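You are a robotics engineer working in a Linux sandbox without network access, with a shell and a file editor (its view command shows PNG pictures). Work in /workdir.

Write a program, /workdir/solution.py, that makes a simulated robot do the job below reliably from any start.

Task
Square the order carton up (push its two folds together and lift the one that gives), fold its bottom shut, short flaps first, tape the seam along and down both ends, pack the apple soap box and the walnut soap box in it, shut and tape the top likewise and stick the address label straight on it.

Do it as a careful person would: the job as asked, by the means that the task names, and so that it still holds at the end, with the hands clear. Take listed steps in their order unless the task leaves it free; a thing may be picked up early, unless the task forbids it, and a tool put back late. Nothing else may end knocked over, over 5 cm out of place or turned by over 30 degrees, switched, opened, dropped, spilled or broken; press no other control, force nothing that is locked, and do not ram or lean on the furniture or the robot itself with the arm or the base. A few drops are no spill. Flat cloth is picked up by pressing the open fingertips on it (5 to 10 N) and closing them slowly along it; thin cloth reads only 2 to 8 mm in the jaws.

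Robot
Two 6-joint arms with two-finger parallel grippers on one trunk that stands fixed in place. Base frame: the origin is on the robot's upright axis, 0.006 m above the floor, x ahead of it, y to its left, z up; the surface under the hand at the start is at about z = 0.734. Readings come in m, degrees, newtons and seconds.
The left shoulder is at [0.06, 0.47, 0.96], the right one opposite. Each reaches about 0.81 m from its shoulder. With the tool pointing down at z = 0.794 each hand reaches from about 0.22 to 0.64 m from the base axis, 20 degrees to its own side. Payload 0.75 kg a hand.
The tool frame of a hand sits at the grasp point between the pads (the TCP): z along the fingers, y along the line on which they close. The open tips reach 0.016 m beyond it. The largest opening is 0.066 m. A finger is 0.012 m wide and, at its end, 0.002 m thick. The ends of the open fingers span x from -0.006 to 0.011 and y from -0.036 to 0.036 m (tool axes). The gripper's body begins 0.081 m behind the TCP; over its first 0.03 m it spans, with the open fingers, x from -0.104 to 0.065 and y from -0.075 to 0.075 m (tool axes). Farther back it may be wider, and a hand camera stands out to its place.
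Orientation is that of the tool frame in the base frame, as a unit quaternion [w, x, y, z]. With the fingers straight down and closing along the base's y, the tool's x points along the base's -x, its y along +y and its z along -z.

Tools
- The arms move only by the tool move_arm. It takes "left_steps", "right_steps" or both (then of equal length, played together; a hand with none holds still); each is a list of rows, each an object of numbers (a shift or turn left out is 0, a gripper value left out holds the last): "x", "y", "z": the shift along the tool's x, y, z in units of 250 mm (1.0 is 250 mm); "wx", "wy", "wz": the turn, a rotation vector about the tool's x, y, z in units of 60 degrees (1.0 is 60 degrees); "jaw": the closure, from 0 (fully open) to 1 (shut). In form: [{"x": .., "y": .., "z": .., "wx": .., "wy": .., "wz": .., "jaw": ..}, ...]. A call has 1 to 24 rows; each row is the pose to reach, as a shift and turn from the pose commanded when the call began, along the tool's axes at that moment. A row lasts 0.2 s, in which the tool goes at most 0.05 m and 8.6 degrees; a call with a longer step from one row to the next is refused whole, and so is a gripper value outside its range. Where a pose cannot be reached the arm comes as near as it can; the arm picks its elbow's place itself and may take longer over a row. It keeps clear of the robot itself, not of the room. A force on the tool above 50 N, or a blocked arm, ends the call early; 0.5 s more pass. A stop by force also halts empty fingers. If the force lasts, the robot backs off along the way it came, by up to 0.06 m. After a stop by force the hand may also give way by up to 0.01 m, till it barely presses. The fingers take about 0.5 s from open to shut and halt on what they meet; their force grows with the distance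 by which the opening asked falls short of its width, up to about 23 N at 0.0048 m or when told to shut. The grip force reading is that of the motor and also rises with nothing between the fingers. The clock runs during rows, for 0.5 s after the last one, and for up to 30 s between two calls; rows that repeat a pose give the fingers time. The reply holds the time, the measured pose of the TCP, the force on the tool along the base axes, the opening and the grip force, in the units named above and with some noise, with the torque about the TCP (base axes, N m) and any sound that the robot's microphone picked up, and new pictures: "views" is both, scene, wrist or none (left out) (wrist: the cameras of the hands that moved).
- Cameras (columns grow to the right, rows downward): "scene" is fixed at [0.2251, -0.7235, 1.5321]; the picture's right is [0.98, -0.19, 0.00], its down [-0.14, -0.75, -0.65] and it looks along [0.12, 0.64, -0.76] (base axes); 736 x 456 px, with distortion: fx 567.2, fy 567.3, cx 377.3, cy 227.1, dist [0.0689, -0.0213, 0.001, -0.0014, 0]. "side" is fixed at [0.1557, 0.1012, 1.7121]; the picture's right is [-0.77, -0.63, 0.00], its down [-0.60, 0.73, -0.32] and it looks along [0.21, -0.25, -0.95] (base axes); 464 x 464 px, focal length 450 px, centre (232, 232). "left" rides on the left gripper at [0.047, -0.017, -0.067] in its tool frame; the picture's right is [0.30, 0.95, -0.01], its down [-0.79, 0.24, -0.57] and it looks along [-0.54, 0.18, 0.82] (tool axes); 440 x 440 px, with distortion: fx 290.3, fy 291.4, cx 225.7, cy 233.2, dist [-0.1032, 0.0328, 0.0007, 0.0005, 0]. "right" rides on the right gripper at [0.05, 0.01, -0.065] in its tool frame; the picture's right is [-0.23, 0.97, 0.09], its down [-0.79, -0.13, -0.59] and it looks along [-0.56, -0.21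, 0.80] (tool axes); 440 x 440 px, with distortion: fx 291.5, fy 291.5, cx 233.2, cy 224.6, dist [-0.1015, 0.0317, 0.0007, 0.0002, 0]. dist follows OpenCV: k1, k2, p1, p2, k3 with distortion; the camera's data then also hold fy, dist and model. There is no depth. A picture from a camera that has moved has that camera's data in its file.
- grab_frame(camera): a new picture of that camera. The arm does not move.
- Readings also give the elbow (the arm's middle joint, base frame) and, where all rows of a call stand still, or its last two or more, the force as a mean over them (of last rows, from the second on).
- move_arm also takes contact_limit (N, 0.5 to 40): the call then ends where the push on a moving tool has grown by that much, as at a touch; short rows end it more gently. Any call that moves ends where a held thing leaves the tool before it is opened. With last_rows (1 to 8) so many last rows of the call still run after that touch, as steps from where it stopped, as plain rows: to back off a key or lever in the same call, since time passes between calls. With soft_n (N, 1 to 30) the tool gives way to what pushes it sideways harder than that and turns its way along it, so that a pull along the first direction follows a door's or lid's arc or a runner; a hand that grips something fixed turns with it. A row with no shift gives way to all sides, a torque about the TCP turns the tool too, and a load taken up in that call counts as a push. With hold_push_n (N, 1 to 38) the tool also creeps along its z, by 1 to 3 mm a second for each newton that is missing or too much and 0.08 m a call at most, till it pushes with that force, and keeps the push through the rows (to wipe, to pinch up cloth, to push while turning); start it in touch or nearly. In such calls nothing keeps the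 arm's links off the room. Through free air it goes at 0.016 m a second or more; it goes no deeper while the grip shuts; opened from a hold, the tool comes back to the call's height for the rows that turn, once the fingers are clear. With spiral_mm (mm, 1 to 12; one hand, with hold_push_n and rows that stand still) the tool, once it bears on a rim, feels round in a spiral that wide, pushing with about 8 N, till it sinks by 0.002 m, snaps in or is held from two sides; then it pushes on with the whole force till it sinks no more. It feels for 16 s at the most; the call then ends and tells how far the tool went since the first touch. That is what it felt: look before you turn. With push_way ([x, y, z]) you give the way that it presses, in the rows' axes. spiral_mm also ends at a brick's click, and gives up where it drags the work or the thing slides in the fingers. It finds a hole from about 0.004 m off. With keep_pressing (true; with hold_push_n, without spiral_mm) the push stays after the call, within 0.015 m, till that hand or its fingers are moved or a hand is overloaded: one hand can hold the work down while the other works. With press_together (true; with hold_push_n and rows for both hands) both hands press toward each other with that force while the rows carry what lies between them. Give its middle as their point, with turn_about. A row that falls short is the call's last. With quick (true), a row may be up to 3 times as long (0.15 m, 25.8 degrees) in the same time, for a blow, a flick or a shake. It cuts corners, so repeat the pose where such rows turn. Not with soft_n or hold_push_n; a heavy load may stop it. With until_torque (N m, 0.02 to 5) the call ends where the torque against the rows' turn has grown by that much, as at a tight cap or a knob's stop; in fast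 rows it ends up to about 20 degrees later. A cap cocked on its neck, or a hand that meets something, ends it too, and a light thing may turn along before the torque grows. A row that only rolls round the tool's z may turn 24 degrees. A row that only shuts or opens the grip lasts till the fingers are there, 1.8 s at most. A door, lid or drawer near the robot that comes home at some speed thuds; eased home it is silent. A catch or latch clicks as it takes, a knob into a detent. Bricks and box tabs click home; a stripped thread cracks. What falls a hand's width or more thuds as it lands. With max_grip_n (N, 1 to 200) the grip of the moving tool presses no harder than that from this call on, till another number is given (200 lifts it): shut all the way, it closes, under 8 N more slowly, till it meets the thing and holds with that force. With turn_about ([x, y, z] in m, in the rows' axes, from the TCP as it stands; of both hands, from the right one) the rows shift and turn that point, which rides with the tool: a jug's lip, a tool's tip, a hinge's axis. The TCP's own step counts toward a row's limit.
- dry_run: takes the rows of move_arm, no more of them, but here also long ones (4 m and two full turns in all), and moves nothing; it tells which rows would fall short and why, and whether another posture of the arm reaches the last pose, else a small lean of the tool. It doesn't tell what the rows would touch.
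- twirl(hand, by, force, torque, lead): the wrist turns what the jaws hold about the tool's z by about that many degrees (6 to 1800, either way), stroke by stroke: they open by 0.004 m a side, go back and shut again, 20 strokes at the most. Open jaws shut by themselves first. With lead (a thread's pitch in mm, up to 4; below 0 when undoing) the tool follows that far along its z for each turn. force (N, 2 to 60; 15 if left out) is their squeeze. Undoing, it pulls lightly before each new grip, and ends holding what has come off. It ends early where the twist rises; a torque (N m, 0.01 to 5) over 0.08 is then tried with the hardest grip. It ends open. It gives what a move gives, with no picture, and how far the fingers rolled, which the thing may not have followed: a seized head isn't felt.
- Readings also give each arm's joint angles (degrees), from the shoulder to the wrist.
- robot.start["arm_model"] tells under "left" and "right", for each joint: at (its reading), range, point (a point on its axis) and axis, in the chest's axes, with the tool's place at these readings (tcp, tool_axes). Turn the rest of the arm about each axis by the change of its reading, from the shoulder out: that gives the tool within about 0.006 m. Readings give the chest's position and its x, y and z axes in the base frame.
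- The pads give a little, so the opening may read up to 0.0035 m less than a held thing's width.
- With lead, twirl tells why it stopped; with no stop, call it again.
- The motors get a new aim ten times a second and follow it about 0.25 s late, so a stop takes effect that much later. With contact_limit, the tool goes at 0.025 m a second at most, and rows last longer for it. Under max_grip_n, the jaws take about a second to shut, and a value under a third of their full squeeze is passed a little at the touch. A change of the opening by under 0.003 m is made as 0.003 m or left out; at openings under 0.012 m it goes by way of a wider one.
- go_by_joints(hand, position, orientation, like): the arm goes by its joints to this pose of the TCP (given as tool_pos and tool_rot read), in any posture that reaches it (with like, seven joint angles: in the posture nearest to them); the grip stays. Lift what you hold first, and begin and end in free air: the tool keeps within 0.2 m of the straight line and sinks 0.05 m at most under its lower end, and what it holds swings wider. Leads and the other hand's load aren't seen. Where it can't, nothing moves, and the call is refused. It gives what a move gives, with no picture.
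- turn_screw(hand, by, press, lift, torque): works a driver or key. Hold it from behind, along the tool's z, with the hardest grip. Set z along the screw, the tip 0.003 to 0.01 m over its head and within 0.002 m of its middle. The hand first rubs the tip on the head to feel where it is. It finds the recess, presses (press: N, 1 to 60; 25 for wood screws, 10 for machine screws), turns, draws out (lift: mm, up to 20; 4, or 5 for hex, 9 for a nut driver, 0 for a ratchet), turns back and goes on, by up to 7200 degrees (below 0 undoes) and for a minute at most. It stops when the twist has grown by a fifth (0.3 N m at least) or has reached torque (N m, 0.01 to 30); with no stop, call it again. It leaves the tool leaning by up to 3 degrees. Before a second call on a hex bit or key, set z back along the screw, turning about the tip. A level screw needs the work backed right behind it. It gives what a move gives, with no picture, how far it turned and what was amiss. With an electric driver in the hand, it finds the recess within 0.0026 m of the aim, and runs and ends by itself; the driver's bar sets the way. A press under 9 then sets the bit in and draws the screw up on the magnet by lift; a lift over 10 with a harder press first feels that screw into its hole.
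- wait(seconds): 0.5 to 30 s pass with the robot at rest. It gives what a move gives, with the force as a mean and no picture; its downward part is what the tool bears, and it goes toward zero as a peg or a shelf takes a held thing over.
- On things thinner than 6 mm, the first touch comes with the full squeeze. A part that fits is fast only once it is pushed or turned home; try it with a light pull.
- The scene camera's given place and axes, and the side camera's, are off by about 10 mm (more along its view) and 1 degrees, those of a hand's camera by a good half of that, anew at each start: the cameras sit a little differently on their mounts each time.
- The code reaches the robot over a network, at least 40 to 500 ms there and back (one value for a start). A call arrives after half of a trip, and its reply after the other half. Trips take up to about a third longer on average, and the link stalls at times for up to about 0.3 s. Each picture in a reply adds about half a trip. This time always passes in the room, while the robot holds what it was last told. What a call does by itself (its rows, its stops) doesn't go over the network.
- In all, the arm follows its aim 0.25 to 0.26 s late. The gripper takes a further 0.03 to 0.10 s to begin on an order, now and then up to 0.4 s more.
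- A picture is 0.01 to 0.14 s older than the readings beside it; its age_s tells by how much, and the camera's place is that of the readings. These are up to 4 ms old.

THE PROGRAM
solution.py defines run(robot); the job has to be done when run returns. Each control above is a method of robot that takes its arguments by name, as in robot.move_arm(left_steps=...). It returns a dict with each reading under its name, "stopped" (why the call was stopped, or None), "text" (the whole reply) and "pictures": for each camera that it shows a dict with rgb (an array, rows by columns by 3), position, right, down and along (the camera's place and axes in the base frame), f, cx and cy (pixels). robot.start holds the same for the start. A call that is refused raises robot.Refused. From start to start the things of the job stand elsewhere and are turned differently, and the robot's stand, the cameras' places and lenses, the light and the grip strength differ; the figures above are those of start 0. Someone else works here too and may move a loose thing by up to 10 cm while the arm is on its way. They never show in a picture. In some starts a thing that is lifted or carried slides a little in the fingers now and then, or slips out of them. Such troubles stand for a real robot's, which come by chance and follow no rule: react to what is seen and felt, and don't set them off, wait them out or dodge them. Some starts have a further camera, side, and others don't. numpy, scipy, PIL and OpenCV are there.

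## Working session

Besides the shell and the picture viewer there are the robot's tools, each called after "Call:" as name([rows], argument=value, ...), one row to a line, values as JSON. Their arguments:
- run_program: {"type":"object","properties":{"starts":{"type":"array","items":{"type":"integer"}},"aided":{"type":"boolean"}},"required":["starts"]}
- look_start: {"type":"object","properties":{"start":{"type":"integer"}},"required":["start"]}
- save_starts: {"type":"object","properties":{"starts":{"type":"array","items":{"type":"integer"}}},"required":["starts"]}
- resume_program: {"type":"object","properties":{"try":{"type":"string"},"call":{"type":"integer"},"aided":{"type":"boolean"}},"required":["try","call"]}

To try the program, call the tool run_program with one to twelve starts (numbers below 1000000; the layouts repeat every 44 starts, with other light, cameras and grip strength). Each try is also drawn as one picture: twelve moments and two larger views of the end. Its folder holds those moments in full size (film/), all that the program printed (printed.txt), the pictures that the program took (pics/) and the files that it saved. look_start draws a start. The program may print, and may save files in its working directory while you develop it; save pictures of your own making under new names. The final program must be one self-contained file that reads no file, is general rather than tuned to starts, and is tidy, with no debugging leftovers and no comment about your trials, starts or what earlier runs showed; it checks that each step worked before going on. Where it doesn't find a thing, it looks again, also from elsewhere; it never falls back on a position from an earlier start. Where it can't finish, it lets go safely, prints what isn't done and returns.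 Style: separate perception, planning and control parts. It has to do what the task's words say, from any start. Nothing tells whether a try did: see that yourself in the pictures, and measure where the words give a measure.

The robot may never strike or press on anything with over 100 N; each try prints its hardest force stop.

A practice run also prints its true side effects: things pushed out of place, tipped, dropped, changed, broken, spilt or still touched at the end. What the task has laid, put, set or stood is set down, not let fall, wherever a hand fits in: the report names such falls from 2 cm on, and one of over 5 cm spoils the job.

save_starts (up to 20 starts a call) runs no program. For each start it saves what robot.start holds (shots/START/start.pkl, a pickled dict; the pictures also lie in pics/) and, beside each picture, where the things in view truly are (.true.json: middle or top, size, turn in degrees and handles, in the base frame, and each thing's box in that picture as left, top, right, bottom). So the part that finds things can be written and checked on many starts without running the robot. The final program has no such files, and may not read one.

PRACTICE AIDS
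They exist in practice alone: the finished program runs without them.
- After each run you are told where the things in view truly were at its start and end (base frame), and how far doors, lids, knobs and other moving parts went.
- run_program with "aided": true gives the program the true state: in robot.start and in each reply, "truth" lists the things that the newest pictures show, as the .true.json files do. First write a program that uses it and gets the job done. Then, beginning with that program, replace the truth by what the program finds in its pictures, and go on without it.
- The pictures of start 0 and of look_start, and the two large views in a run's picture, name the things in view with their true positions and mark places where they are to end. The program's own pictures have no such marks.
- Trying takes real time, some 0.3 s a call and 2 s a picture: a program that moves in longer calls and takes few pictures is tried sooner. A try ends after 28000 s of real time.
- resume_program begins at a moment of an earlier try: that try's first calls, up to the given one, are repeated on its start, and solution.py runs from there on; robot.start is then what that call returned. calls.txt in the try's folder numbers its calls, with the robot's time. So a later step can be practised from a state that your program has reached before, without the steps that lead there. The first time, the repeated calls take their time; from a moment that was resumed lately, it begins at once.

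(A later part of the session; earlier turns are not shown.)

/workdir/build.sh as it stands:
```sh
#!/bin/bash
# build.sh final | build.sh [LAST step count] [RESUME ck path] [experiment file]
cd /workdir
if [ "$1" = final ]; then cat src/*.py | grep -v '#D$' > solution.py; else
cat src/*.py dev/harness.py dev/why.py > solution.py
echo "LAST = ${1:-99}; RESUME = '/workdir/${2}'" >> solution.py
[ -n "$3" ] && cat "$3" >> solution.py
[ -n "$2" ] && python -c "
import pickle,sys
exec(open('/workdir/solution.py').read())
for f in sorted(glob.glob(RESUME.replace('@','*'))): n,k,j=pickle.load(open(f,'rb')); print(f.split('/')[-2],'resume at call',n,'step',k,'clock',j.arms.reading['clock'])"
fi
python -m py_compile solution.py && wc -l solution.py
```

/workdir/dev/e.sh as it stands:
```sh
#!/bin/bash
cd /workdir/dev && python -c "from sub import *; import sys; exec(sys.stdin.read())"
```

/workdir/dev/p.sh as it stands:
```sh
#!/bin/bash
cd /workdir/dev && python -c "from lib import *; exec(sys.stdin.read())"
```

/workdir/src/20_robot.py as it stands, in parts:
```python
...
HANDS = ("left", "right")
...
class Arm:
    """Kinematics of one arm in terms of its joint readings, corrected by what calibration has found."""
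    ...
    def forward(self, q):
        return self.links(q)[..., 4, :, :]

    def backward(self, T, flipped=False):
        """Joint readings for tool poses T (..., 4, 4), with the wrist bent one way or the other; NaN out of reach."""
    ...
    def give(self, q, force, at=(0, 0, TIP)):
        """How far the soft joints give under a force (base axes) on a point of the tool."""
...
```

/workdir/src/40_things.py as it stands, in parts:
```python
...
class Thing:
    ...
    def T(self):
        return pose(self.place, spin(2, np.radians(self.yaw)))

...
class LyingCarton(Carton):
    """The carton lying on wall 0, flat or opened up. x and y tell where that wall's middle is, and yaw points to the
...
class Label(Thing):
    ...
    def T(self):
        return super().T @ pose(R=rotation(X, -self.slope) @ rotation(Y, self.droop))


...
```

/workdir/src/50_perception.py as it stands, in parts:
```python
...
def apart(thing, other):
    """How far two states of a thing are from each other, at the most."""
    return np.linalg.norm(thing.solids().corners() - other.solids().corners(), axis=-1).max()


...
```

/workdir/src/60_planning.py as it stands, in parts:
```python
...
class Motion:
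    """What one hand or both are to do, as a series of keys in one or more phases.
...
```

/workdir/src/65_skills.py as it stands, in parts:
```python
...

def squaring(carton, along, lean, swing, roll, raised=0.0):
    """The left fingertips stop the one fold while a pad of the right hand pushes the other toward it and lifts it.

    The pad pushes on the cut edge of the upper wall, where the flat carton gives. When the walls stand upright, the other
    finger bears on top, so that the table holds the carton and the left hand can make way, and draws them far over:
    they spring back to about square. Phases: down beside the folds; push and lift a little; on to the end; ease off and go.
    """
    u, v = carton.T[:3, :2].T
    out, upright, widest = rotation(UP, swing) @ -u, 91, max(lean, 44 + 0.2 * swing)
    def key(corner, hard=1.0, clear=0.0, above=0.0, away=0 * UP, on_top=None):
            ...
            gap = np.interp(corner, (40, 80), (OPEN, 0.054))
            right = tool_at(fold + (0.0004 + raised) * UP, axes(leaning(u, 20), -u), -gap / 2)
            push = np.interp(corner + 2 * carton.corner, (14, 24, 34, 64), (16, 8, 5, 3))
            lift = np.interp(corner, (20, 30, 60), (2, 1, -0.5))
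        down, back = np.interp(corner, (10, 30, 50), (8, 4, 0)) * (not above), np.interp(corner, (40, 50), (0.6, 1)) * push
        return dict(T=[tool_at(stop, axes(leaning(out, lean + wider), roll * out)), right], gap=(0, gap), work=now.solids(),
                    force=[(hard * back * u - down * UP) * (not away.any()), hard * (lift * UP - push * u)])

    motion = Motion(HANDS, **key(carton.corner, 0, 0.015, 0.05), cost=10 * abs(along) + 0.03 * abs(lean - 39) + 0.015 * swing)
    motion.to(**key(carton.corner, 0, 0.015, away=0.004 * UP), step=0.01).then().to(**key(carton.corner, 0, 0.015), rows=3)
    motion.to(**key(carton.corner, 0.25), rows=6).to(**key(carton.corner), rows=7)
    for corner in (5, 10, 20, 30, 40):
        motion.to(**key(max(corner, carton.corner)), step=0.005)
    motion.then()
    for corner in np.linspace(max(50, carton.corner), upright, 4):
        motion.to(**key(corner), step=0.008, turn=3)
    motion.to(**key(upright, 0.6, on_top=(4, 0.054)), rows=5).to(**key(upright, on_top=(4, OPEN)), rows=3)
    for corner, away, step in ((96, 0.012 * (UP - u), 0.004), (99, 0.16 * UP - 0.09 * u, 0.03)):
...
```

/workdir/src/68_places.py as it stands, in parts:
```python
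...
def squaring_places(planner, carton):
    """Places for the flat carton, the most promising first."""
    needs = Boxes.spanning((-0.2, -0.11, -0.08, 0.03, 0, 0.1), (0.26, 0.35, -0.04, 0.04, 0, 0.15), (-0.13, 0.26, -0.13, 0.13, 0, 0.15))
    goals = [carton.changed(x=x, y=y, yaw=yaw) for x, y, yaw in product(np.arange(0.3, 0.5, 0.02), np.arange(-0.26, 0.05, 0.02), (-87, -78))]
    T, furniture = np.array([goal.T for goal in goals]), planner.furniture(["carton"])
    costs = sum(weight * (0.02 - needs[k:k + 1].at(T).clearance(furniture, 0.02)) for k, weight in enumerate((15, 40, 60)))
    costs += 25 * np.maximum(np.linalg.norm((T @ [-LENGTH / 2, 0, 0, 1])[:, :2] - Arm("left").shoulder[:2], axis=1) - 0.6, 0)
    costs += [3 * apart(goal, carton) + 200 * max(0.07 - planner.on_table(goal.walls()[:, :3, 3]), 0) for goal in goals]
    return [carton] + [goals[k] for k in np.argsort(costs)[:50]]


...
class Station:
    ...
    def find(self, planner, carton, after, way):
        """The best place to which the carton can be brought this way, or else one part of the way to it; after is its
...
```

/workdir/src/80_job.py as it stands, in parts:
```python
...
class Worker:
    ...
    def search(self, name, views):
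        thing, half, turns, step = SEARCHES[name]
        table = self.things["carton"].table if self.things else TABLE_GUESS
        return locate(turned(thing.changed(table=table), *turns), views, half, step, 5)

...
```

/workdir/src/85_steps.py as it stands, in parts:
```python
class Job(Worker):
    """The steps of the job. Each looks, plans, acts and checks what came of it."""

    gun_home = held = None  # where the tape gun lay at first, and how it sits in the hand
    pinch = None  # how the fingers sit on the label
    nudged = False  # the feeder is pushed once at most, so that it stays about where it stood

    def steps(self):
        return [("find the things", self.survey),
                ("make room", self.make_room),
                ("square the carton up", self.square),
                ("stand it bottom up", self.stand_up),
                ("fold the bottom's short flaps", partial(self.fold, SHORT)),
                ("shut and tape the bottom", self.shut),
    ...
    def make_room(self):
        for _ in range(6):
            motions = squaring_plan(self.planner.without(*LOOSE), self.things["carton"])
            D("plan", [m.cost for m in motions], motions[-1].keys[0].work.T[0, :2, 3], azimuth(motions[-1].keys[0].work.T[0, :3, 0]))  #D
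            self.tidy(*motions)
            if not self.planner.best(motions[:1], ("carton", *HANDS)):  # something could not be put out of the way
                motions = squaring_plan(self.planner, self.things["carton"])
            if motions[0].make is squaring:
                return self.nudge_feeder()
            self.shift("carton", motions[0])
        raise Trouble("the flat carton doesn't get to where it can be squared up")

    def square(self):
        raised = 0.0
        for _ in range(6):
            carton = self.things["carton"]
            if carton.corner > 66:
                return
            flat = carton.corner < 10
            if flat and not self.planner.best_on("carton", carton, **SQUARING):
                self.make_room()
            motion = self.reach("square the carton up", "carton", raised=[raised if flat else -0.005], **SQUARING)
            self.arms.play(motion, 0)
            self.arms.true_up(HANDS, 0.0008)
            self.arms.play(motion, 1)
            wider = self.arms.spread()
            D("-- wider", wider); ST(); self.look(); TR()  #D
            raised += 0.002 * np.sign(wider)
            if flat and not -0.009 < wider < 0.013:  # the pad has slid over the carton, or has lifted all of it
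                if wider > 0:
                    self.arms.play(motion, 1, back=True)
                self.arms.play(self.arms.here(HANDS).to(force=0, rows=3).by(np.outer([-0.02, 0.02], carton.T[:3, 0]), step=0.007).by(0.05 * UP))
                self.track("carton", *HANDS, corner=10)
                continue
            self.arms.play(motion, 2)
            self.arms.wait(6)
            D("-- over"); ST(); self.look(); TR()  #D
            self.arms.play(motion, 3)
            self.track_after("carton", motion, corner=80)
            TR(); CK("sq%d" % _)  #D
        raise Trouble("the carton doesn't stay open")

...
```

```bash
cd /workdir && dev/p.sh <<'EOF'
import glob,re
rows=[]
for f in sorted(glob.glob('/workdir/runs/*/dbg.txt')):
    n=int(f.split('/')[-2][:3])
    if n<80: continue
    L=open(f).read().split('\n'); last=None; first=True
    for i,l in enumerate(L):
        if 'square the carton up {' in l: ch=eval(l[l.find('{'):l.find('}')+1])
        m=re.search(r"see carton \{'x': ([-\d.]+), 'y': ([-\d.]+), 'yaw': ([-\d.]+), 'table': ([-\d.]+)",l)
        if m: last=list(map(float,m.groups()))
        if '-- wider' in l and first:
            first=False; c=LyingCarton(*last); m=squaring(c,**ch); key=[k for k in m.keys if k.phase==1][2]
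            out=[]
            for k,h in enumerate(HANDS):
                A=Arm(h); q=A.backward(key.T[k]); g=A.give(q,key.force[k])*1.15; off=np.linalg.norm((A.forward(q+g)-key.T[k])[:3,3])
                out.append((off,np.degrees(g).round(1),np.degrees(q).round()))
            rows.append((out[1][0],f.split('/')[-2],last[:3],ch['lean'],ch['roll'],float(l.split()[-1]),out[1][1],out[1][2],round(out[0][0],3)))
for r in sorted(rows,key=lambda r:r[0]): print('%.3f'%r[0],*r[1:], '***' if not -0.009<r[5]<0.013 else '')
EOF
```

```text
0.023 107_start122 [0.385, -0.149, -104.4] 37 1 0.002 [ 3.2 -0.5 -1.2  2.7  1.8  0. ] [ 10.   9. 148.  52.  23. -24.] 0.045 
0.030 100_start109 [0.353, -0.166, -94.4] 37 1 0.008 [ 4.2 -0.3 -0.3  2.9  2.5 -0. ] [  2.  18. 138.  45.  29. -35.] 0.035 
0.031 099_start104 [0.344, -0.198, -92.4] 37 1 -0.0 [ 4.2 -0.1  0.   3.1  2.7 -0. ] [ -5.  17. 138.  40.  32. -38.] 0.033 
0.032 080_start6 [0.383, -0.129, -97.5] 30 -1 -0.017 [ 4.3 -0.5 -0.8  3.4  1.6  0. ] [  9.  17. 135.  42.  29. -21.] 0.041 ***
0.032 100_start104 [0.347, -0.198, -92.0] 37 1 0.001 [ 4.3 -0.1  0.1  3.2  2.7  0. ] [ -5.  18. 137.  39.  33. -38.] 0.033 
0.032 104_start112 [0.343, -0.159, -90.0] 37 1 0.002 [ 4.4 -0.2 -0.2  3.4  2.4 -0. ] [  3.  17. 136.  40.  32. -32.] 0.028 
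0.033 080_start24 [0.342, -0.159, -89.6] 37 1 -0.002 [ 4.4 -0.2 -0.2  3.4  2.3  0. ] [  3.  17. 135.  39.  33. -32.] 0.027 
0.037 099_start103 [0.42, -0.173, -98.7] 45 1 -0.007 [ 4.8 -0.3 -0.5  3.9  1.6  0. ] [  1.  19. 129.  37.  34. -22.] 0.051 
0.037 104_start108 [0.358, -0.16, -87.4] 30 1 0.001 [ 4.8 -0.2 -0.1  3.8  2.2 -0. ] [  2.  20. 129.  36.  36. -30.] 0.027 
0.038 099_start102 [0.36, -0.16, -87.4] 37 1 0.003 [ 4.9 -0.2 -0.1  3.7  2.3 -0. ] [  2.  21. 129.  36.  36. -31.] 0.027 
0.038 086_start62 [0.363, -0.18, -88.1] 30 1 0.001 [ 4.8 -0.1  0.   3.7  2.4 -0. ] [ -1.  20. 129.  35.  37. -32.] 0.029 
0.038 090_start62 [0.364, -0.178, -88.2] 30 1 -0.0 [ 4.9 -0.1  0.   3.8  2.4 -0. ] [ -1.  20. 129.  35.  37. -32.] 0.029 
0.038 090_start53 [0.362, -0.161, -87.7] 30 1 0.002 [ 4.9 -0.2 -0.1  3.8  2.2  0. ] [  2.  20. 129.  35.  37. -29.] 0.028 
0.038 094_start50 [0.361, -0.161, -87.1] 30 1 -0.001 [ 4.9 -0.2 -0.1  3.9  2.2  0. ] [  2.  20. 128.  34.  37. -29.] 0.027 
0.039 094_start53 [0.361, -0.159, -86.8] 30 1 0.0 [ 4.9 -0.2 -0.1  3.9  2.2 -0. ] [  3.  20. 128.  35.  37. -29.] 0.026 
0.039 080_start9 [0.352, -0.145, -85.0] 30 1 0.0 [ 4.9 -0.2 -0.1  3.9  2.2 -0. ] [  5.  21. 128.  35.  37. -29.] 0.022 
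0.039 094_start51 [0.36, -0.18, -86.7] 30 1 0.0 [ 4.9 -0.1  0.1  3.9  2.3 -0. ] [ -1.  20. 128.  33.  39. -32.] 0.027 
0.039 090_start44 [0.359, -0.242, -87.7] 37 1 -0.0 [ 4.8  0.1  0.5  3.6  2.9 -0. ] [-13.  22. 128.  31.  40. -41.] 0.031 
0.039 107_start123 [0.362, -0.082, -87.4] 30 -1 0.002 [ 5.  -0.4 -0.7  3.8  1.5 -0. ] [ 16.  23. 126.  38.  33. -19.] 0.024 
0.039 086_start80 [0.467, -0.093, -104.8] 37 1 0.004 [ 4.6 -0.7 -1.3  3.6  0.2 -0. ] [ 15.  24. 122.  38.  29.  -3.] 0.06 
0.039 089_start80 [0.467, -0.093, -104.8] 37 1 -0.007 [ 4.6 -0.7 -1.3  3.6  0.2 -0. ] [ 15.  24. 122.  38.  29.  -3.] 0.06 
0.040 094_start44 [0.36, -0.24, -87.2] 45 1 -0.0 [ 4.8  0.1  0.5  3.6  2.9 -0. ] [-12.  22. 127.  31.  40. -40.] 0.031 
0.040 082_start7 [0.353, -0.176, -84.3] 30 1 0.0 [ 5.  -0.1  0.1  4.1  2.3 -0. ] [ -0.  20. 127.  32.  40. -32.] 0.023 
0.041 100_start99 [0.364, -0.003, -84.3] 30 1 -0.007 [ 4.9 -0.6 -1.1  3.8  0.6 -0. ] [ 29.  25. 121.  37.  31.  -8.] 0.017 
0.041 099_start99 [0.365, -0.002, -84.3] 30 1 0.001 [ 5.  -0.6 -1.1  3.8  0.6 -0. ] [ 29.  25. 121.  37.  31.  -8.] 0.017 
0.042 082_start10 [0.37, -0.152, -85.0] 30 -1 0.001 [ 5.2 -0.2 -0.1  4.1  2.1  0. ] [  4.  23. 124.  33.  39. -28.] 0.025 
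0.044 109_start126 [0.384, -0.08, -87.8] 37 1 -0.001 [ 5.3 -0.4 -0.7  4.3  1.1  0. ] [ 15.  23. 121.  34.  36. -15.] 0.028 
0.044 104_start111 [0.407, -0.206, -91.0] 37 1 0.001 [ 5.3 -0.1  0.1  4.1  2.3 -0. ] [ -6.  24. 122.  32.  40. -31.] 0.041 
0.044 104_start115 [0.406, -0.138, -89.9] 37 1 0.002 [ 5.4 -0.3 -0.3  4.1  1.7 -0. ] [  6.  25. 121.  34.  37. -23.] 0.035 
0.044 107_start116 [0.386, -0.149, -86.5] 37 1 0.002 [ 5.3 -0.2 -0.1  4.3  1.9 -0. ] [  4.  22. 122.  32.  40. -25.] 0.029 
0.044 086_start73 [0.421, -0.12, -87.4] 30 1 -0.0 [ 5.4 -0.3 -0.4  4.2  1.6 -0. ] [  9.  24. 121.  34.  38. -22.] 0.029 
0.045 100_start105 [0.422, -0.176, -92.5] 30 1 0.001 [ 5.4 -0.2 -0.2  4.2  1.9  0. ] [ -0.  25. 121.  33.  39. -25.] 0.044 
0.045 089_start44 [0.411, -0.241, -85.2] 37 -1 -0.001 [5.3 0.1 0.6 4.  2.8 0. ] [-11.  26. 120.  28.  44. -39.] 0.031 
0.046 099_start92 [0.404, -0.124, -87.8] 30 1 -0.001 [ 5.5 -0.3 -0.4  4.3  1.6  0. ] [  8.  25. 119.  33.  39. -21.] 0.032 
0.047 080_start19 [0.394, -0.142, -84.9] 30 1 -0.001 [ 5.6 -0.2 -0.1  4.2  2.   0. ] [  5.  27. 118.  32.  40. -26.] 0.027 
0.047 082_start11 [0.363, -0.004, -84.2] 30 -1 -0.001 [ 5.4 -0.6 -1.   4.2  0.5  0. ] [ 27.  28. 115.  34.  35.  -7.] 0.02 
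0.048 099_start101 [0.423, -0.025, -92.5] 37 1 0.003 [ 5.3 -0.7 -1.1  4.2  0.1 -0. ] [ 23.  28. 114.  33.  34.  -1.] 0.035 
0.049 094_start46 [0.382, -0.106, -82.5] 30 1 0.001 [ 5.7 -0.3 -0.3  4.5  1.6 -0. ] [ 11.  26. 117.  32.  41. -22.] 0.022 
0.049 082_start2 [0.387, -0.107, -83.1] 30 1 -0.002 [ 5.7 -0.3 -0.3  4.4  1.6  0. ] [ 11.  27. 116.  32.  40. -21.] 0.023 
0.049 082_start1 [0.386, -0.268, -81.8] 45 1 -0.002 [5.4 0.2 0.8 4.1 2.9 0. ] [-14.  29. 114.  25.  48. -41.] 0.028 
0.049 086_start1 [0.384, -0.269, -81.3] 45 1 0.001 [5.4 0.2 0.8 4.1 2.9 0. ] [-14.  29. 114.  25.  48. -41.] 0.027 
0.049 100_start89 [0.383, -0.269, -81.1] 45 1 -0.011 [ 5.4  0.2  0.8  4.2  2.9 -0. ] [-14.  29. 114.  25.  49. -41.] 0.027 ***
0.050 099_start89 [0.384, -0.269, -81.1] 45 1 -0.001 [5.4 0.2 0.8 4.2 2.9 0. ] [-14.  29. 113.  25.  48. -41.] 0.027 
0.050 107_start121 [0.375, -0.112, -80.4] 37 1 0.002 [ 5.7 -0.2 -0.1  4.6  1.7 -0. ] [ 10.  25. 116.  30.  43. -23.] 0.02 
0.050 080_start3 [0.404, -0.104, -85.4] 30 -1 0.006 [ 5.8 -0.3 -0.4  4.5  1.4  0. ] [ 11.  27. 115.  32.  40. -19.] 0.028 
0.051 104_start118 [0.422, -0.124, -87.7] 30 1 -0.0 [ 5.8 -0.3 -0.3  4.5  1.5  0. ] [  7.  28. 114.  32.  41. -20.] 0.034 
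0.051 090_start74 [0.42, -0.121, -87.3] 30 1 -0.016 [ 5.8 -0.3 -0.3  4.5  1.5  0. ] [  8.  28. 114.  32.  41. -19.] 0.033 ***
0.051 086_start74 [0.418, -0.121, -86.8] 30 1 -0.0 [ 5.8 -0.3 -0.3  4.5  1.5 -0. ] [  8.  28. 114.  32.  41. -20.] 0.033 
0.051 089_start48 [0.422, -0.123, -87.4] 30 1 0.001 [ 5.9 -0.3 -0.3  4.6  1.5 -0. ] [  8.  28. 114.  31.  41. -19.] 0.034 
0.051 103_start89 [0.372, -0.163, -76.7] 37 1 0.003 [ 5.8 -0.   0.3  4.5  2.4 -0. ] [  3.  29. 113.  28.  45. -32.] 0.016 
0.052 104_start117 [0.423, -0.121, -87.0] 30 -1 0.001 [ 5.9 -0.3 -0.3  4.7  1.4  0. ] [  8.  27. 113.  31.  42. -19.] 0.034 
0.053 082_start4 [0.412, -0.122, -84.5] 30 -1 0.002 [ 5.9 -0.3 -0.2  4.7  1.6 -0. ] [  8.  28. 113.  30.  42. -21.] 0.029 
0.053 090_start54 [0.381, -0.16, -77.8] 30 1 -0.013 [ 5.9 -0.1  0.3  4.7  2.2  0. ] [  3.  28. 113.  28.  47. -30.] 0.018 ***
0.054 090_start49 [0.384, -0.102, -78.8] 30 -1 0.001 [ 6.  -0.2 -0.1  4.6  1.7  0. ] [ 11.  30. 111.  30.  43. -23.] 0.018 
0.055 094_start76 [0.385, -0.098, -78.4] 37 1 -0.002 [ 6.1 -0.2 -0.1  4.8  1.7 -0. ] [ 12.  30. 110.  30.  44. -22.] 0.019 
0.055 104_start113 [0.392, -0.105, -78.9] 30 1 -0.001 [ 6.1 -0.2 -0.1  4.8  1.7  0. ] [ 11.  30. 110.  29.  44. -22.] 0.019 
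0.056 089_start63 [0.399, -0.14, -78.9] 30 -1 0.003 [ 6.1 -0.1  0.1  4.7  2.   0. ] [  6.  31. 109.  29.  45. -27.] 0.021 
0.056 107_start124 [0.443, -0.104, -88.1] 37 1 0.0 [ 6.1 -0.4 -0.5  4.8  1.1 -0. ] [ 10.  30. 109.  30.  42. -15.] 0.037 
0.056 107_start125 [0.395, -0.071, -80.5] 37 1 0.001 [ 6.1 -0.3 -0.4  4.8  1.3  0. ] [ 15.  30. 109.  30.  43. -17.] 0.022 
0.056 100_start110 [0.406, -0.084, -81.9] 37 1 -0.001 [ 6.2 -0.3 -0.3  4.9  1.3  0. ] [ 13.  30. 109.  30.  44. -17.] 0.025 
0.057 100_start107 [0.4, -0.14, -78.0] 30 -1 0.001 [ 6.2 -0.1  0.1  4.8  2.   0. ] [  6.  32. 108.  28.  46. -27.] 0.02 
0.060 080_start12 [0.414, -0.275, -76.5] 45 1 -0.013 [6.  0.2 0.8 4.6 2.9 0. ] [-13.  36. 100.  22.  55. -40.] 0.024 ***
0.060 104_start114 [0.401, -0.1, -77.9] 37 1 -0.013 [ 6.4 -0.2 -0.1  5.1  1.5 -0. ] [ 11.  30. 106.  27.  48. -20.] 0.02 ***
0.061 090_start56 [0.421, -0.27, -76.6] 45 1 -0.014 [6.2 0.2 0.8 4.7 2.8 0. ] [-12.  37.  98.  22.  56. -39.] 0.025 ***
0.067 107_start119 [0.438, -0.242, -75.3] 45 1 0.007 [6.6 0.1 0.7 5.2 2.6 0. ] [ -7.  38.  93.  22.  59. -35.] 0.025 
0.072 107_start126 [0.417, -0.114, -71.6] 37 1 -0.02 [ 7.  -0.1  0.2  5.6  1.8 -0. ] [  9.  37.  93.  24.  56. -24.] 0.015 ***
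0.073 107_start127 [0.441, -0.169, -73.1] 37 1 -0.018 [ 7.  -0.   0.4  5.6  2.1  0. ] [  2.  39.  90.  23.  58. -28.] 0.019 ***
```

```bash
cd /workdir && dev/e.sh <<'EOF'
sub(65,'''def squaring(carton, along, lean, swing, roll, raised=0.0):''','''def softness(carton):
    """A cost for pushing the folds together along a line so far from the right shoulder that its joints give much."""
    return 22 * max(abs((carton.place - Arm("right").shoulder) @ carton.T[:3, 1]) - 0.345, 0)


def squaring(carton, along, lean, swing, roll, raised=0.0):''')
sub(65,'''    motion = Motion(HANDS, **key(carton.corner, 0, 0.015, 0.05), cost=10 * abs(along) + 0.03 * abs(lean - 39) + 0.015 * swing)
''','''    motion = Motion(HANDS, **key(carton.corner, 0, 0.015, 0.05), cost=10 * abs(along) + 0.03 * abs(lean - 39) + 0.015 * swing + softness(carton))
''')
sub(68,'''    costs += [3 * apart(goal, carton) + 200''','''    costs += [3 * apart(goal, carton) + 0.5 * softness(goal) + 200''')
sub(85,'''    nudged = False ''','''    raised = -0.001  # how much higher than its cut edge the flat carton is pushed
    nudged = False ''')
sub(85,'''        raised = 0.0
        for _ in range(6):''','''        for _ in range(6):''')
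sub(85,'''raised=[raised if flat''','''raised=[self.raised if flat''')
sub(85,'''            raised += 0.002 * np.sign(wider)
''','')
sub(85,'''has lifted all of it
''','''has lifted all of it
                self.raised = max(self.raised + (0.001 if wider > 0 else -0.0015), -0.005)
''')
EOF
./build.sh >/dev/null; cat dev/mock.py | head -80
```

```text
from mockbot import *
from multiprocessing import Pool
import traceback,lib
LL=pickle.load(open('/workdir/dev/layouts.pkl','rb'))
class MJob(Job):
    def look(s,*h,**k): return []
    def view(s,c,*a,**k): return Job.view(s,c,*a,**k) if a else None
    def track(s,name,*h,**e): s.things[name]=s.things[name].changed(**e); return s.things[name]
    def survey(s):
        for n in SEARCHES: s.things[n]=SEARCHES[n][0].changed(**dict(zip(('x','y','yaw','table'),LL[s.s][n])))
        s.planner.table_edge=pose((min(t.solids().corners()[...,0].min() for t in s.things.values())-.01,0,0)); s.park(*HANDS)
exec(open('/workdir/dev/mock_more.py').read())
def one(a):
    s,first,last=a; L=[]; t0=time.time(); lib.D=lambda *x:L.append(' '.join(str(list(y.values()) if isinstance(y,dict) else np.round(y,2) if isinstance(y,(float,list,np.ndarray)) else y) for y in x))
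    if first:
        try: j=pickle.load(open(f'/tmp/mock_{s}_{first}.pkl','rb'))
        except FileNotFoundError: return f'{s} no state'
    else: j=MJob(Bot(s)); j.s=s
    j.carried=getattr(j,"carried",{})
    try:
        for k,(w,step) in list(enumerate(j.steps()))[first:last]:
            import os
            if os.path.exists(f'/tmp/mock_{s}_{k+1}.pkl'): os.remove(f'/tmp/mock_{s}_{k+1}.pkl')
            step(); pickle.dump(j,open(f'/tmp/mock_{s}_{k+1}.pkl','wb'))
    except Trouble as e: L.append('TROUBLE %d '%k+str(e)); pickle.dump(j,open(f'/tmp/fail_{s}.pkl','wb'))
    except Exception: L.append(traceback.format_exc())
    if os.environ.get('G'): L=[l for l in L if re.search(os.environ['G']+'|TROUBLE|Trace',l)]
    return f'{s:2d} {j.robot.d["clock"]:.0f}s cpu{time.time()-t0:.0f} '+' | '.join(L).replace("'","").replace('np.float64','')
if __name__=='__main__':
    import os; first,last=map(int,sys.argv[1:3])
    for r in Pool(2).imap(one,[(s,first,last) for s in (list(map(int,sys.argv[3:])) or range(40))]): print(r)
```

```bash
cd /workdir/dev && G='^plan' timeout 570 python mock.py 0 4 | sed 's/  */ /g' | cut -c1-200
```

```text
 0 231s cpu72 plan [2.67] [ 0.43 -0.15] -96.0 | plan [1.89 2.68 2.68] [ 0.34 -0.18] -87.0 | plan [2.3 2.51] [ 0.34 -0.19] -87.17
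 1 115s cpu13 plan [2.76 2.65] [ 0.39 -0.25] -81.0
 2 126s cpu25 plan [2.4 2.59] [ 0.39 -0.09] -83.0
 3 128s cpu25 plan [0.65 2.3 2.75] [ 0.38 -0.08] -87.0 | plan [1.56 2.12] [ 0.38 -0.09] -86.92
 4 153s cpu24 plan [1.18 2.66 2.97] [ 0.38 -0.08] -87.0 | plan [2.24 2.45] [ 0.38 -0.09] -87.38
 5 141s cpu15 plan [2.88 3.02] [ 0.35 -0.09] -81.0
 6 191s cpu38 plan [1.1 2.48 2.92] [ 0.38 -0.12] -87.0 | plan [1.82 2.37] [ 0.38 -0.13] -85.92
 7 144s cpu26 plan [1.06 2.28 2.68] [ 0.36 -0.16] -87.0 | plan [1.76 2.2 ] [ 0.37 -0.17] -86.29
 8 128s cpu21 plan [1.43 1.81 1.81] [ 0.38 -0.04] -87.0 | plan [1.45 1.45] [ 0.38 -0.05] -89.11
 9 144s cpu22 plan [0.58 2.48 2.9 ] [ 0.36 -0.12] -87.0 | plan [1.64 2.15] [ 0.36 -0.13] -86.09
10 163s cpu23 plan [0.68 2.37 2.8 ] [ 0.36 -0.12] -87.0 | plan [1.58 2.24] [ 0.36 -0.13] -85.82
11 123s cpu15 plan [2.42 3.24] [0.36 0.01] -84.0
12 164s cpu25 plan [2.59 1.84 1.83] [ 0.38 -0.12] -87.0 | plan [1.39 1.38] [ 0.38 -0.13] -86.95
13 128s cpu16 plan [1.83 2.04] [ 0.42 -0.01] -93.0
14 168s cpu22 plan [1.04 2.2 2.26] [ 0.36 -0.14] -87.0 | plan [1.65 1.66] [ 0.36 -0.15] -86.22
15 144s cpu12 plan [2.36 2.27] [ 0.42 -0.16] -99.0
16 134s cpu14 plan [2.25 2.14] [ 0.35 -0.18] -92.0
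17 129s cpu15 plan [2.58 2.72] [ 0.43 -0.16] -93.0
18 170s cpu27 plan [2.14 2.18 2.7 ] [ 0.36 -0.16] -87.0 | plan [1.89 2.45] [ 0.36 -0.16] -86.04
19 150s cpu19 plan [0.73 2.31 2.84] [ 0.38 -0.1 ] -87.0 | plan [1.56 2.19] [ 0.38 -0.11] -86.52
20 169s cpu22 plan [1.53 2.04 2.41] [ 0.36 -0.14] -87.0 | plan [2. 2.1] [ 0.36 -0.15] -85.01
21 130s cpu15 plan [2.26 2.19] [ 0.36 -0.15] -95.0
22 146s cpu24 plan [0.65 1.81 1.85] [ 0.38 -0.06] -87.0 | plan [1.38 1.53] [ 0.39 -0.07] -87.11
23 139s cpu14 plan [2.39 2.52] [ 0.41 -0.19] -92.0
24 132s cpu17 plan [2.13 2.12] [ 0.35 -0.14] -89.0
25 164s cpu27 plan [0.67 2.13 2.47] [ 0.38 -0.08] -87.0 | plan [1.56 1.92] [ 0.38 -0.09] -87.62
26 165s cpu26 plan [0.66 2.03 2.28] [ 0.38 -0.08] -87.0 | plan [1.56 1.64] [ 0.38 -0.09] -87.58
27 138s cpu16 plan [1.85 2.07] [ 0.41 -0.13] -91.0
28 113s cpu16 plan [1.84 1.85] [ 0.39 -0.13] -87.0
29 158s cpu31 plan [2.11 3.03 3.63] [ 0.42 -0.1 ] -87.0 | plan [2.68 3.29] [ 0.42 -0.11] -86.95
30 184s cpu30 plan [1.29 2.32 2.37] [ 0.4 -0.1] -87.0 | plan [1.95 2.03] [ 0.4 -0.11] -87.17
31 162s cpu24 plan [2.26 1.83 2.04] [ 0.38 -0.12] -87.0 | plan [1.39 1.51] [ 0.38 -0.13] -86.87
32 157s cpu20 plan [0.64 1.83 2. ] [ 0.36 -0.08] -87.0 | plan [1.68 1.68] [ 0.36 -0.09] -85.01
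33 116s cpu15 plan [2.44 2.49] [ 0.38 -0.1 ] -81.0
34 135s cpu14 plan [3. 2.95] [ 0.39 -0.14] -105.0
35 155s cpu26 plan [1.35 2.05 2.58] [ 0.36 -0.06] -87.0 | plan [1.97 2.3 ] [ 0.36 -0.07] -85.01
36 149s cpu23 plan [1.18 1.82 1.81] [ 0.38 -0.08] -87.0 | plan [1.57 1.6 ] [ 0.38 -0.08] -86.04
37 130s cpu16 plan [2.97 3.02] [ 0.4 -0.06] -81.0
38 141s cpu24 plan [0.72 1.82 1.81] [ 0.38 -0.1 ] -87.0 | plan [1.39 1.39] [ 0.38 -0.12] -86.4
39 162s cpu24 plan [1.31 2.05 2.15] [ 0.38 -0.12] -87.0 | plan [1.32 1.37] [ 0.38 -0.13] -85.71
```

```bash
cd /workdir; sed -n 130,379p src/85_steps.py
```

```text
        for _ in range(4):
            carton = self.things["carton"]
            if station.cost(self.planner, carton) < np.inf:
                return
            goal = station.find(self.planner, carton, carton, SLIDING)
            self.shift("carton", self.planner.best_on("carton", carton, goal=[goal], **SLIDING))
            D("slid", goal.place[:2], goal.yaw, "err", (self.things["carton"].place - goal.place)[:2] * 1e3, self.things["carton"].yaw - goal.yaw)  #D
        raise Trouble("the carton doesn't get to where it is needed")

    def stand_up(self):
        if isinstance(self.things["carton"], LyingCarton):
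            for _ in range(3):
                carton = self.things["carton"]
                plan = not can_stand_up(self.planner, carton) and shoving_plan(self.planner, carton)
                if not plan:
                    break
                self.shift("carton", plan)
            self.turn_carton(FOLDING_STATION, Carton(0, 0, 0, carton.table), STANDING_UP)

    def turn_over(self):
        if not self.things["carton"].below:
            self.bring(FLIPPING_STATION)
            self.turn_carton(PACKING_STATION, flipped(self.things["carton"]), dict(LIFTING, turn=(180, -180)))

    def hard_enough(self, motion):
        """A folding motion that has begun, with as much force as the creases turn out to need."""
        hard, choice = 1.0, motion.choice
        while self.arms.spread(2) > 0.006 + 0.002 * len(choice["flaps"]):
            hard += 0.3
            if hard > 2:
                self.arms.play(motion, 0, 1, back=True)
                raise Trouble("a flap doesn't give")
            motion = folding(self.things["carton"], hard=hard, **choice)
            self.arms.play(motion.end_of(1))
            D("  harder", hard, self.arms.spread(2))  #D
        return motion

    def fold(self, flaps):
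        """Fold the short flaps in together, or the long ones in turn."""
        station, rest, enough = (FOLDING_STATION, 90, 81) if flaps == SHORT else (SHUTTING_STATION, 54, 42)
        for _ in range(6):
            standing = tuple(flap for flap in flaps if self.things["carton"].flaps[flap] < enough)[:1 + (flaps == SHORT)]
            if not standing:
                return
            self.bring(station)
            motion = self.reach("fold the flaps", "carton", **FOLDING[standing])
            self.arms.play(motion, 0)
            self.arms.true_up(HANDS)
            self.arms.play(motion, 1)
            ST(); self.look(); TR(); D("  spread", self.arms.spread())  #D
            motion = self.hard_enough(motion)
            self.arms.play(motion, 2)
            self.arms.wait(4)
            ST(); self.look(); TR()  #D
            self.arms.play(motion, 3)
            self.things["carton"] = self.things["carton"].folded(standing, rest)
            self.things["carton"] = with_flaps_found(self.track("carton", *HANDS), flaps, self.views)
            D("flaps", self.things["carton"].flaps); TR()  #D
        raise Trouble("the flaps don't stay folded")

    def measure_gun(self):
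        """The left hand looks how the tape gun sits in the right one."""
        held, ahead = self.held.changed(tool=self.arms.pose("right")), seam_of(self.things["carton"])[1]
        for _ in range(3):
            views = [self.look_at("left", apply(held.T, Gun.roll), (0.25, 0.34), 0.15, unit(-ahead - 0.75 * held.T[:3, 2] - 0.7 * UP))] + self.look()
            found = max((refine(other, views, (9, 6, 4, 2, 1.3, 1), y=0.005, aside=0.003) for other in turned(held.moved((0, 0), 14), 21, 7)),
                        key=lambda other: evidence(other, views))
            D("held", found.x, found.y, found.yaw, found.aside, [np.round(agreement(found, [v]), 2) for v in views], resemblance(found, views)); DRAW("held", views, found)  #D
            if "red tape gun" in PX.fresh: D("  true middle", (apply(inverse(found.T), PX.truth["red tape gun"]["centre"]) * 1e3 - 29 * UP).round())  #D
            if convincing(found, views):
                self.held = found.changed(tool=np.eye(4), x=found.x - 0.003)  # it creeps out of the fingers a little
                self.arms.load["right"] = self.held.solids()
                return
        raise Trouble("the tape gun doesn't sit right in the hand")

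    def stroke(self, *without):
        strokes = alternatives(carton=[self.things["carton"]], held=[self.held], pull=[1.2], **TAPING)
        return self.planner.choose("tape the seam", strokes, ["carton", *without], margin=0)

    def restore_gun(self):
        for _ in range(3):
            gun = self.things["gun"]
            if np.linalg.norm(gun.place - self.gun_home.place) < 0.032 and abs(wrap(gun.yaw - self.gun_home.yaw)) < 20:
                return self.park("right")
            plan = moving_plan(self.planner, "gun", close_to(self.gun_home))
            if plan:
                self.shift("gun", plan)
        raise Trouble("the tape gun doesn't get back to its place")

    def stick(self, stroke):
        """Begin the taping stroke, and again with more force, till the tape is heard to unwind."""
        for firm in (5.5, 6.3, 7.0):
            stroke.choice["firm"], self.arms.heard = firm, ""
            motion = taping(**stroke.choice)
            self.arms.start(motion)
            self.arms.play(motion, 0)
            if "rip" in self.arms.heard:
                return
        raise Trouble("the tape doesn't stick")

    def roll(self, stroke, *phases):
        """Play phases of the taping stroke. Where the roller falls behind, give it more room at an edge, or else pull harder."""
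        for phase in phases:
            self.arms.heard, caught = "", False
            for attempt in range(5):
                motion = taping(**stroke.choice)
                keys = [key for key in motion.keys if key.phase == phase]
                self.arms.play(motion if not attempt or phase == 4 and caught else motion.end_of(phase), phase)
                before, wanted, now = (apply(T @ inverse(self.held.grip), Gun.roller) for T in (keys[-2].T[0], keys[-1].T[0], self.arms.pose("right")))
                behind = (wanted - now) @ unit(wanted - before)
                top, a = seam_of(self.things["carton"]); D("  roller", phase, (np.array([a, UP, np.cross(UP, a)]) @ (now - top) * 1e3).round(), "behind", behind, "pull", stroke.choice["pull"])  #D
                if behind < 0.005:
                    break
                caught = behind > {1: 0.008, 2: np.inf, 3: 0.008, 4: 0.03}[phase]
                self.held.x -= 0.004 * caught
                stroke.choice["pull"] += 0.3 if caught else min(100 * behind, 1.5)
            else:
                raise Trouble("the tape gun's roller doesn't get on")
            if "snap" in self.arms.heard and phase in (2, 3) or "rip" not in self.arms.heard:
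                raise Trouble("the tape doesn't run off in one piece")

    def tape(self):
        """With the gun at the far end, the left hand shuts the flaps; it makes way when the tape holds them."""
        self.approach(self.stroke())
        self.arms.true_up(["right"])
        self.measure_gun()
        astride = self.reach("hold the flaps down", "carton", **HOLDING_ASTRIDE)
        self.arms.play(astride, 0)
        self.things["carton"] = self.things["carton"].folded()
        carton = self.track("carton", "left")
        stroke = self.stroke("left")
        beside = self.planner.keeping_clear(self.planner.swept(stroke, work=False))
        aside = beside.choose("hold the carton", alternatives(carton=[carton], **HOLDING_ASIDE), ["carton", "right"], margin=0)
        self.stick(stroke)
        self.roll(stroke, 1, 2)
        self.look("left"); TR()  #D
        self.arms.play(astride, 1)
        self.approach(aside)
        self.arms.true_up(["left"])
        self.arms.play(aside, 0)
        self.roll(stroke, 3, 4)
        self.things["carton"] = carton.folded().changed(taped=True)
        self.arms.play(stroke, 5)
        self.arms.play(stroke, 6)
        self.arms.play(aside, 1)

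    def sees_tape(self, hand):
        """The hand looks, from up to three places, whether the tape runs down the end wall on its side."""
        carton = self.things["carton"]
        wall = carton.walls()[wall_for(hand, carton, SHORT)]
        seen = any(shows_tape(wall, self.look_at(hand, apply(wall, 0.02 * UP), (0.16, 0.3), 0.25, unit(wall[:3, 1] - 0.8 * UP))) for _ in range(3))
        self.park(hand)
        return seen

    def shut(self):
        if not self.things["carton"].taped:
            self.fold(LONG)
            self.bring(TAPING_STATION)
            self.park("left")
            CK("long%d" % STEP[0])  #D
            self.take("gun", **TAKING_GUN)
            _, gun, grip = self.carried["right"]
            self.gun_home, self.held = self.gun_home or gun, HeldGun(np.degrees(np.arcsin(grip[0, 2])))
            self.tape()
            self.let_go()
            self.track("gun")
        if not all(map(self.sees_tape, HANDS)):
            self.things["carton"] = self.things["carton"].changed(taped=False)
            raise Trouble("the tape doesn't run down both ends")

    def packed(self, name):
        """Look into the carton from above: does this soap box lie in it?"""
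        carton = self.things["carton"]
        return lies_in(carton, Soap.tints[name], self.look_at("left", carton.place, (0.3, 0.36), 0.04))

    def pack(self, name, slot):
        if name not in self.things:
            return
        self.bring(PACKING_STATION)
        self.park("right")
        self.take(name, **TAKING_SOAP)
        self.look("left")  #D
        motion = self.reach("reach into the carton", "carton", hand=["left"], slot=[slot], **PACKING)
        self.arms.play(motion, 0)
        ST("left"); self.look("left"); TR()  #D
        soap = self.carried.pop("left")[1]
        self.arms.release("left")
        self.arms.play(motion, 1)
        if not self.packed(name):
            self.things[name] = soap
            raise Trouble(f"the {name} soap box is not in the carton")

    def take_label(self):
        self.track("carton")
        self.bring(LABEL_STATION)
        self.park("right")
        motion = self.reach("take the label", "feeder", **TAKING_LABEL)
        self.arms.play(motion, 0)
        self.arms.true_up(["left"])
        self.arms.grip("left")
        self.arms.play(motion, 1)
        self.pinch = label_grip(motion.choice["swing"], motion.choice["roll"])
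        self.arms.carry("left", Label.local_solids.at(inverse(self.pinch) @ about(0 * X, X, -SAG) @ pose(Label.length / 2 * Y)), 0)

    def measure_label(self, bend):
        """The right hand looks how the label sits in the left one, which holds it at this slope."""
        tool = self.arms.pose("left")
        T = self.arms.load["left"].at(tool).T[0]
        expected = Label(*T[:2, 3], azimuth(T[:3, 0]), T[2, 3]).changed(slope=bend + SAG)
        variants = [variant.changed(droop=droop) for variant in turned(expected, 24, 4) for droop in spread(8, 8)]
        for _ in range(3):
            views = [self.look_at("right", T[:3, 3], (0.2, 0.3), 0.15, unit(-T[:3, 2] - UP))] + self.look()
            label = locate(variants, views, (0.02, 0.02), 0.005, table=0.005, slope=6, droop=6)
            CMP("label", label, views)  #D
            if resemblance(label, views) > 0.4:
                self.pinch = inverse(label.changed(droop=0).T @ pose(-Label.length / 2 * Y, rotation(X, label.slope - bend))) @ tool
                return
        self.arms.release("left")
        raise Trouble("the label is not in the hand")

    def lay_label(self):
        """The right hand holds the label's far end down while the left fingers come off its glue."""
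        if self.arms.free("left"):
            self.take_label()
        choice = self.reach("lay the label on the carton", "carton", grip=[self.pinch], **LAYING_LABEL).choice
        self.measure_label(choice["bend"])
        carton = self.track("carton", "right")
        motion = laying_label(carton, **dict(choice, grip=self.pinch))
        self.arms.start(motion)
        self.arms.play(motion, 0)
        spots = [(0.045 * choice["way"], 0.04), (0.025 * choice["way"], 0.04)]
        press = self.planner.choose("hold the label down", alternatives(carton=[carton], hand=["right"], spots=[spots], **PRESSING), ["carton"])
        self.approach(press)
        self.arms.play(press, 0)
        self.arms.carry("left", Boxes(), 0)
        self.arms.play(motion, 1)
        self.arms.play(press, 1)

    def press_label(self):
        self.park("left")
        spots = [(way * along, gap) for way, gap in ((1, 0.018), (-1, 0.052)) for along in spread(0.048, 0.016)]
        self.arms.play(self.reach("press the label on", "carton", hand=["right"], spots=[spots], **PRESSING))
        top, ahead = seam_of(self.things["carton"])
        self.look_at("right", top, (0.24, 0.3), 0.1)
        carton = self.track("carton", "right")
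        label = follow(Label(*top[:2], carton.yaw + 90, top[2]), self.views, wide=0)
        CMP("label", label, self.views)  #D
        self.park("right")
        if not convincing(label, self.views) or abs(wrap(label.yaw - carton.yaw, 90)) > 6:
            raise Trouble("the label doesn't lie straight on the carton")
```

```bash
cd /workdir && awk '/===== 5/,/===== 6/' runs/107_start125/dbg.txt | grep -v "see \(apple\|walnut\|feeder\)" | cut -c1-170 | head -70
```

```text
219 464s ===== 5 shut and tape the bottom
219 464s move the carton {'styles': {'left': (22, np.int64(0), 1), 'right': (22, np.int64(15), 1)}, 'along': 0} 1.036
226 482s   see carton {'x': 0.384, 'y': -0.044, 'yaw': 113.0, 'table': 0.742, 'corner': 88.3, 'flap0': -1.3, 'flap1': 92.2, 'flap2': -0.4, 'flap3': 93.0} agr [(0.6, 269),
236 505s    l [ 0.352 -0.038  0.938] err [-2. -2.  0.] 1deg F [-12.5, 14.7, -1.0] gap 0.066
236 505s    r [ 0.487 -0.166  0.941] err [ 5. -7.  3.] 2deg F [0.9, -11.9, -2.1] gap 0.066
238 508s    l [ 0.35  -0.036  0.934] err [-8. -6. -4.] 1deg F [-4.2, -2.7, -1.0] gap 0.066
238 508s    r [ 0.484 -0.164  0.942] err [ 13. -19.   4.] 3deg F [20.4, -6.7, 0.5] gap 0.066
243 513s   see carton {'x': 0.42, 'y': -0.095, 'yaw': 137.2, 'table': 0.742, 'corner': 91.9, 'flap0': -1.1, 'flap1': 92.6, 'flap2': 0.2, 'flap3': 92.5} agr [(0.73, 107), 
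243 513s slid [ 0.42  -0.095] 138.0 err [-0.013 -0.032] -0.794
243 513s fold the flaps {'styles': {'left': (-1, 15, 30), 'right': (-1, 40, 0)}} 1.89
250 530s   see carton {'x': 0.42, 'y': -0.096, 'yaw': 136.8, 'table': 0.742, 'corner': 91.4, 'flap0': -2.1, 'flap1': 90.1, 'flap2': -0.2, 'flap3': 94.1} agr [(0.69, 315),
257 546s    l [ 0.444 -0.055  0.985] err [ 2.  2. -1.] 1deg F [2.6, 8.0, 4.4] gap 0.035
257 546s    r [ 0.359 -0.165  0.94 ] err [ 1. -0. -1.] 0deg F [-9.3, -8.5, -0.1] gap 0.0
259 546s   >>  Kbf=27 lbf=94 lw=88 rbf=94 ('order ca', [0.369, -0.157, 0.871], -38.0, 90)
259 546s   spread 0.002
261 556s    l [ 0.421 -0.081  0.945] err [3. 2. 8.] 1deg F [-3.2, 4.5, 14.8] gap 0.034
261 556s    r [ 0.358 -0.165  0.939] err [ 0. -1. -2.] 1deg F [-1.5, -2.5, 0.9] gap 0.0
263 556s   >>  Kbf=90 lbf=94 lw=88 rbf=94 ('order ca', [0.37, -0.16, 0.871], -38.0, 90)
268 560s   see carton {'x': 0.416, 'y': -0.098, 'yaw': 142.3, 'table': 0.742, 'corner': 87.5, 'flap0': 54.6, 'flap1': 89.3, 'flap2': 1.3, 'flap3': 95.7} agr [(0.69, 296),
268 560s flaps [55.    89.337  2.5   95.693]
268 560s   >>  Kbf=53 lbf=94 lw=87 rbf=94 ('order ca', [0.368, -0.158, 0.871], -38.0, 90)
268 560s fold the flaps {'styles': {'left': (-1, 40, 30), 'right': (-1, 30, 0)}} 1.231
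274 570s   see carton {'x': 0.416, 'y': -0.094, 'yaw': 142.4, 'table': 0.742, 'corner': 87.8, 'flap0': 54.7, 'flap1': 90.3, 'flap2': 1.7, 'flap3': 95.0} agr [(0.68, 327),
283 588s    l [ 0.468 -0.019  0.905] err [-3.  0. -5.] 1deg F [1.3, 5.0, 0.3] gap 0.0
283 588s    r [ 0.387 -0.131  0.991] err [ 2. -1. -0.] 1deg F [-6.8, -7.2, 3.5] gap 0.034
285 588s   >>  Kbf=53 fbf=28 lbf=94 lw=87 rbf=94 ('order ca', [0.369, -0.158, 0.871], -37.0, 90)
285 588s   spread -0.0
287 598s    l [ 0.468 -0.02   0.904] err [-3. -0. -6.] 1deg F [-1.1, 1.4, 0.9] gap 0.0
287 598s    r [ 0.407 -0.104  0.946] err [ 1. -1.  3.] 0deg F [0.5, -1.5, 16.0] gap 0.033
289 598s   >>  Kbf=53 fbf=90 lbf=94 lw=87 rbf=94 ('order ca', [0.371, -0.154, 0.871], -37.0, 90)
294 602s   see carton {'x': 0.416, 'y': -0.096, 'yaw': 142.9, 'table': 0.742, 'corner': 88.0, 'flap0': 53.6, 'flap1': 91.4, 'flap2': 55.7, 'flap3': 93.6} agr [(0.7, 315),
294 602s flaps [52.5   91.387 55.    93.585]
294 602s   >>  Kbf=53 fbf=52 lbf=93 lw=87 rbf=94 ('order ca', [0.369, -0.156, 0.871], -37.0, 90)
296 612s CK long5
296 612s take the gun {'lean': 42, 'turn': 0} 0.443
301 620s   see gun {'x': 0.47, 'y': -0.523, 'yaw': 77.3, 'table': 0.742} agr [(0.68, 144), (0.73, 55), (0.68, 126)] res 0.88 err [ 0. -2. -3.] 1.3
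319 660s held -0.038 0.029 42.567 -0.018 [array([  0.6, 104. ]), array([0., 0.]), array([ 0.74, 20.  ])] 0.5884
319 660s   true middle [-2.  0.  1.]
319 660s hold the flaps down {'along': 0.065, 'aside': 0, 'lean': 25, 'swing': 0, 'roll': 1} 0.438
323 668s   see carton {'x': 0.417, 'y': -0.095, 'yaw': 143.1, 'table': 0.742, 'corner': 87.3, 'flap0': 52.9, 'flap1': 90.9, 'flap2': 53.9, 'flap3': 93.5} agr [(0.79, 106)
331 680s   see carton {'x': 0.417, 'y': -0.096, 'yaw': 143.1, 'table': 0.742, 'corner': 86.9, 'flap0': 90.3, 'flap1': 83.6, 'flap2': 89.3, 'flap3': 89.9} agr [(0.71, 78),
334 685s !  rip
335 690s !  rip
336 696s   roller 1 [-85.  18.  -3.] behind -0.011 pull 1.2
337 696s !  rip, rip, rip
337 701s   roller 2 [-16.  15.   2.] behind -0.004 pull 1.2
340 701s   >>  Kbf=90 fbf=90 lbf=93 lw=87 rbf=94 ('order ca', [0.369, -0.154, 0.871], -37.0, 90)
346 715s !  rip, rip, rip, rip
347 726s   roller 3 [143. -17.   1.] behind -0.003 pull 1.2
348 726s !  rip, rip
348 730s   roller 4 [127. -49.   3.] behind 0.005 pull 1.2
349 730s !  snap
367 775s   see gun {'x': 0.476, 'y': -0.519, 'yaw': 76.1, 'table': 0.742, 'cost': 0.0} agr [(0.79, 168), (0.84, 58)] res 1.00 err [-2.  1. -3.] 0.1
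369 780s   tape left [ 0.071 -0.192 -0.471]
373 792s   tape right [ 0.056 -0.052 -0.062]
375 795s   tape right [ 0.064 -0.026 -0.039]
377 797s   tape right [ 0.072 -0.034 -0.027]
379 805s TROUBLE Trouble("the tape doesn't run down both ends") ['shut']
381 805s   >>   ('order ca', [0.38, -0.155, 0.871], -34.0, 90)
384 808s   see carton {'x': 0.424, 'y': -0.092, 'yaw': 145.3, 'table': 0.742, 'corner': 87.5, 'flap0': 88.4, 'flap1': 89.4, 'flap2': 92.0, 'flap3': 89.9, 'taped': 0.0} ag
388 808s   see gun {'x': 0.476, 'y': -0.519, 'yaw': 76.0, 'table': 0.742, 'cost': 0.0} agr [(0.79, 168), (0.84, 58)] res 1.00 err [-2.  1. -3.] 0.0
392 808s astray []
392 808s CK 5r1
392 808s CK long5
392 808s take the gun {'lean': 42, 'turn': 0} 0.433
396 821s   see gun {'x': 0.478, 'y': -0.523, 'yaw': 75.9, 'table': 0.742, 'cost': 0.0} agr [(0.69, 145), (0.68, 56), (0.67, 125)] res 0.88 err [-0. -3. -3.] -0.1
410 854s held -0.041 0.029 45.343 -0.019 [array([  0.64, 101.  ]), array([0., 0.]), array([0.92, 6.  ])] 0.5625
410 854s   true middle [-2. -0.  1.]
410 854s hold the flaps down {'along': 0.065, 'aside': 0, 'lean': 37, 'swing': 0, 'roll': -1} 0.418
414 860s   see carton {'x': 0.423, 'y': -0.092, 'yaw': 146.0, 'table': 0.742, 'corner': 87.7, 'flap0': 93.1, 'flap1': 89.1, 'flap2': 89.5, 'flap3': 89.8, 'taped': 0.0} ag
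```

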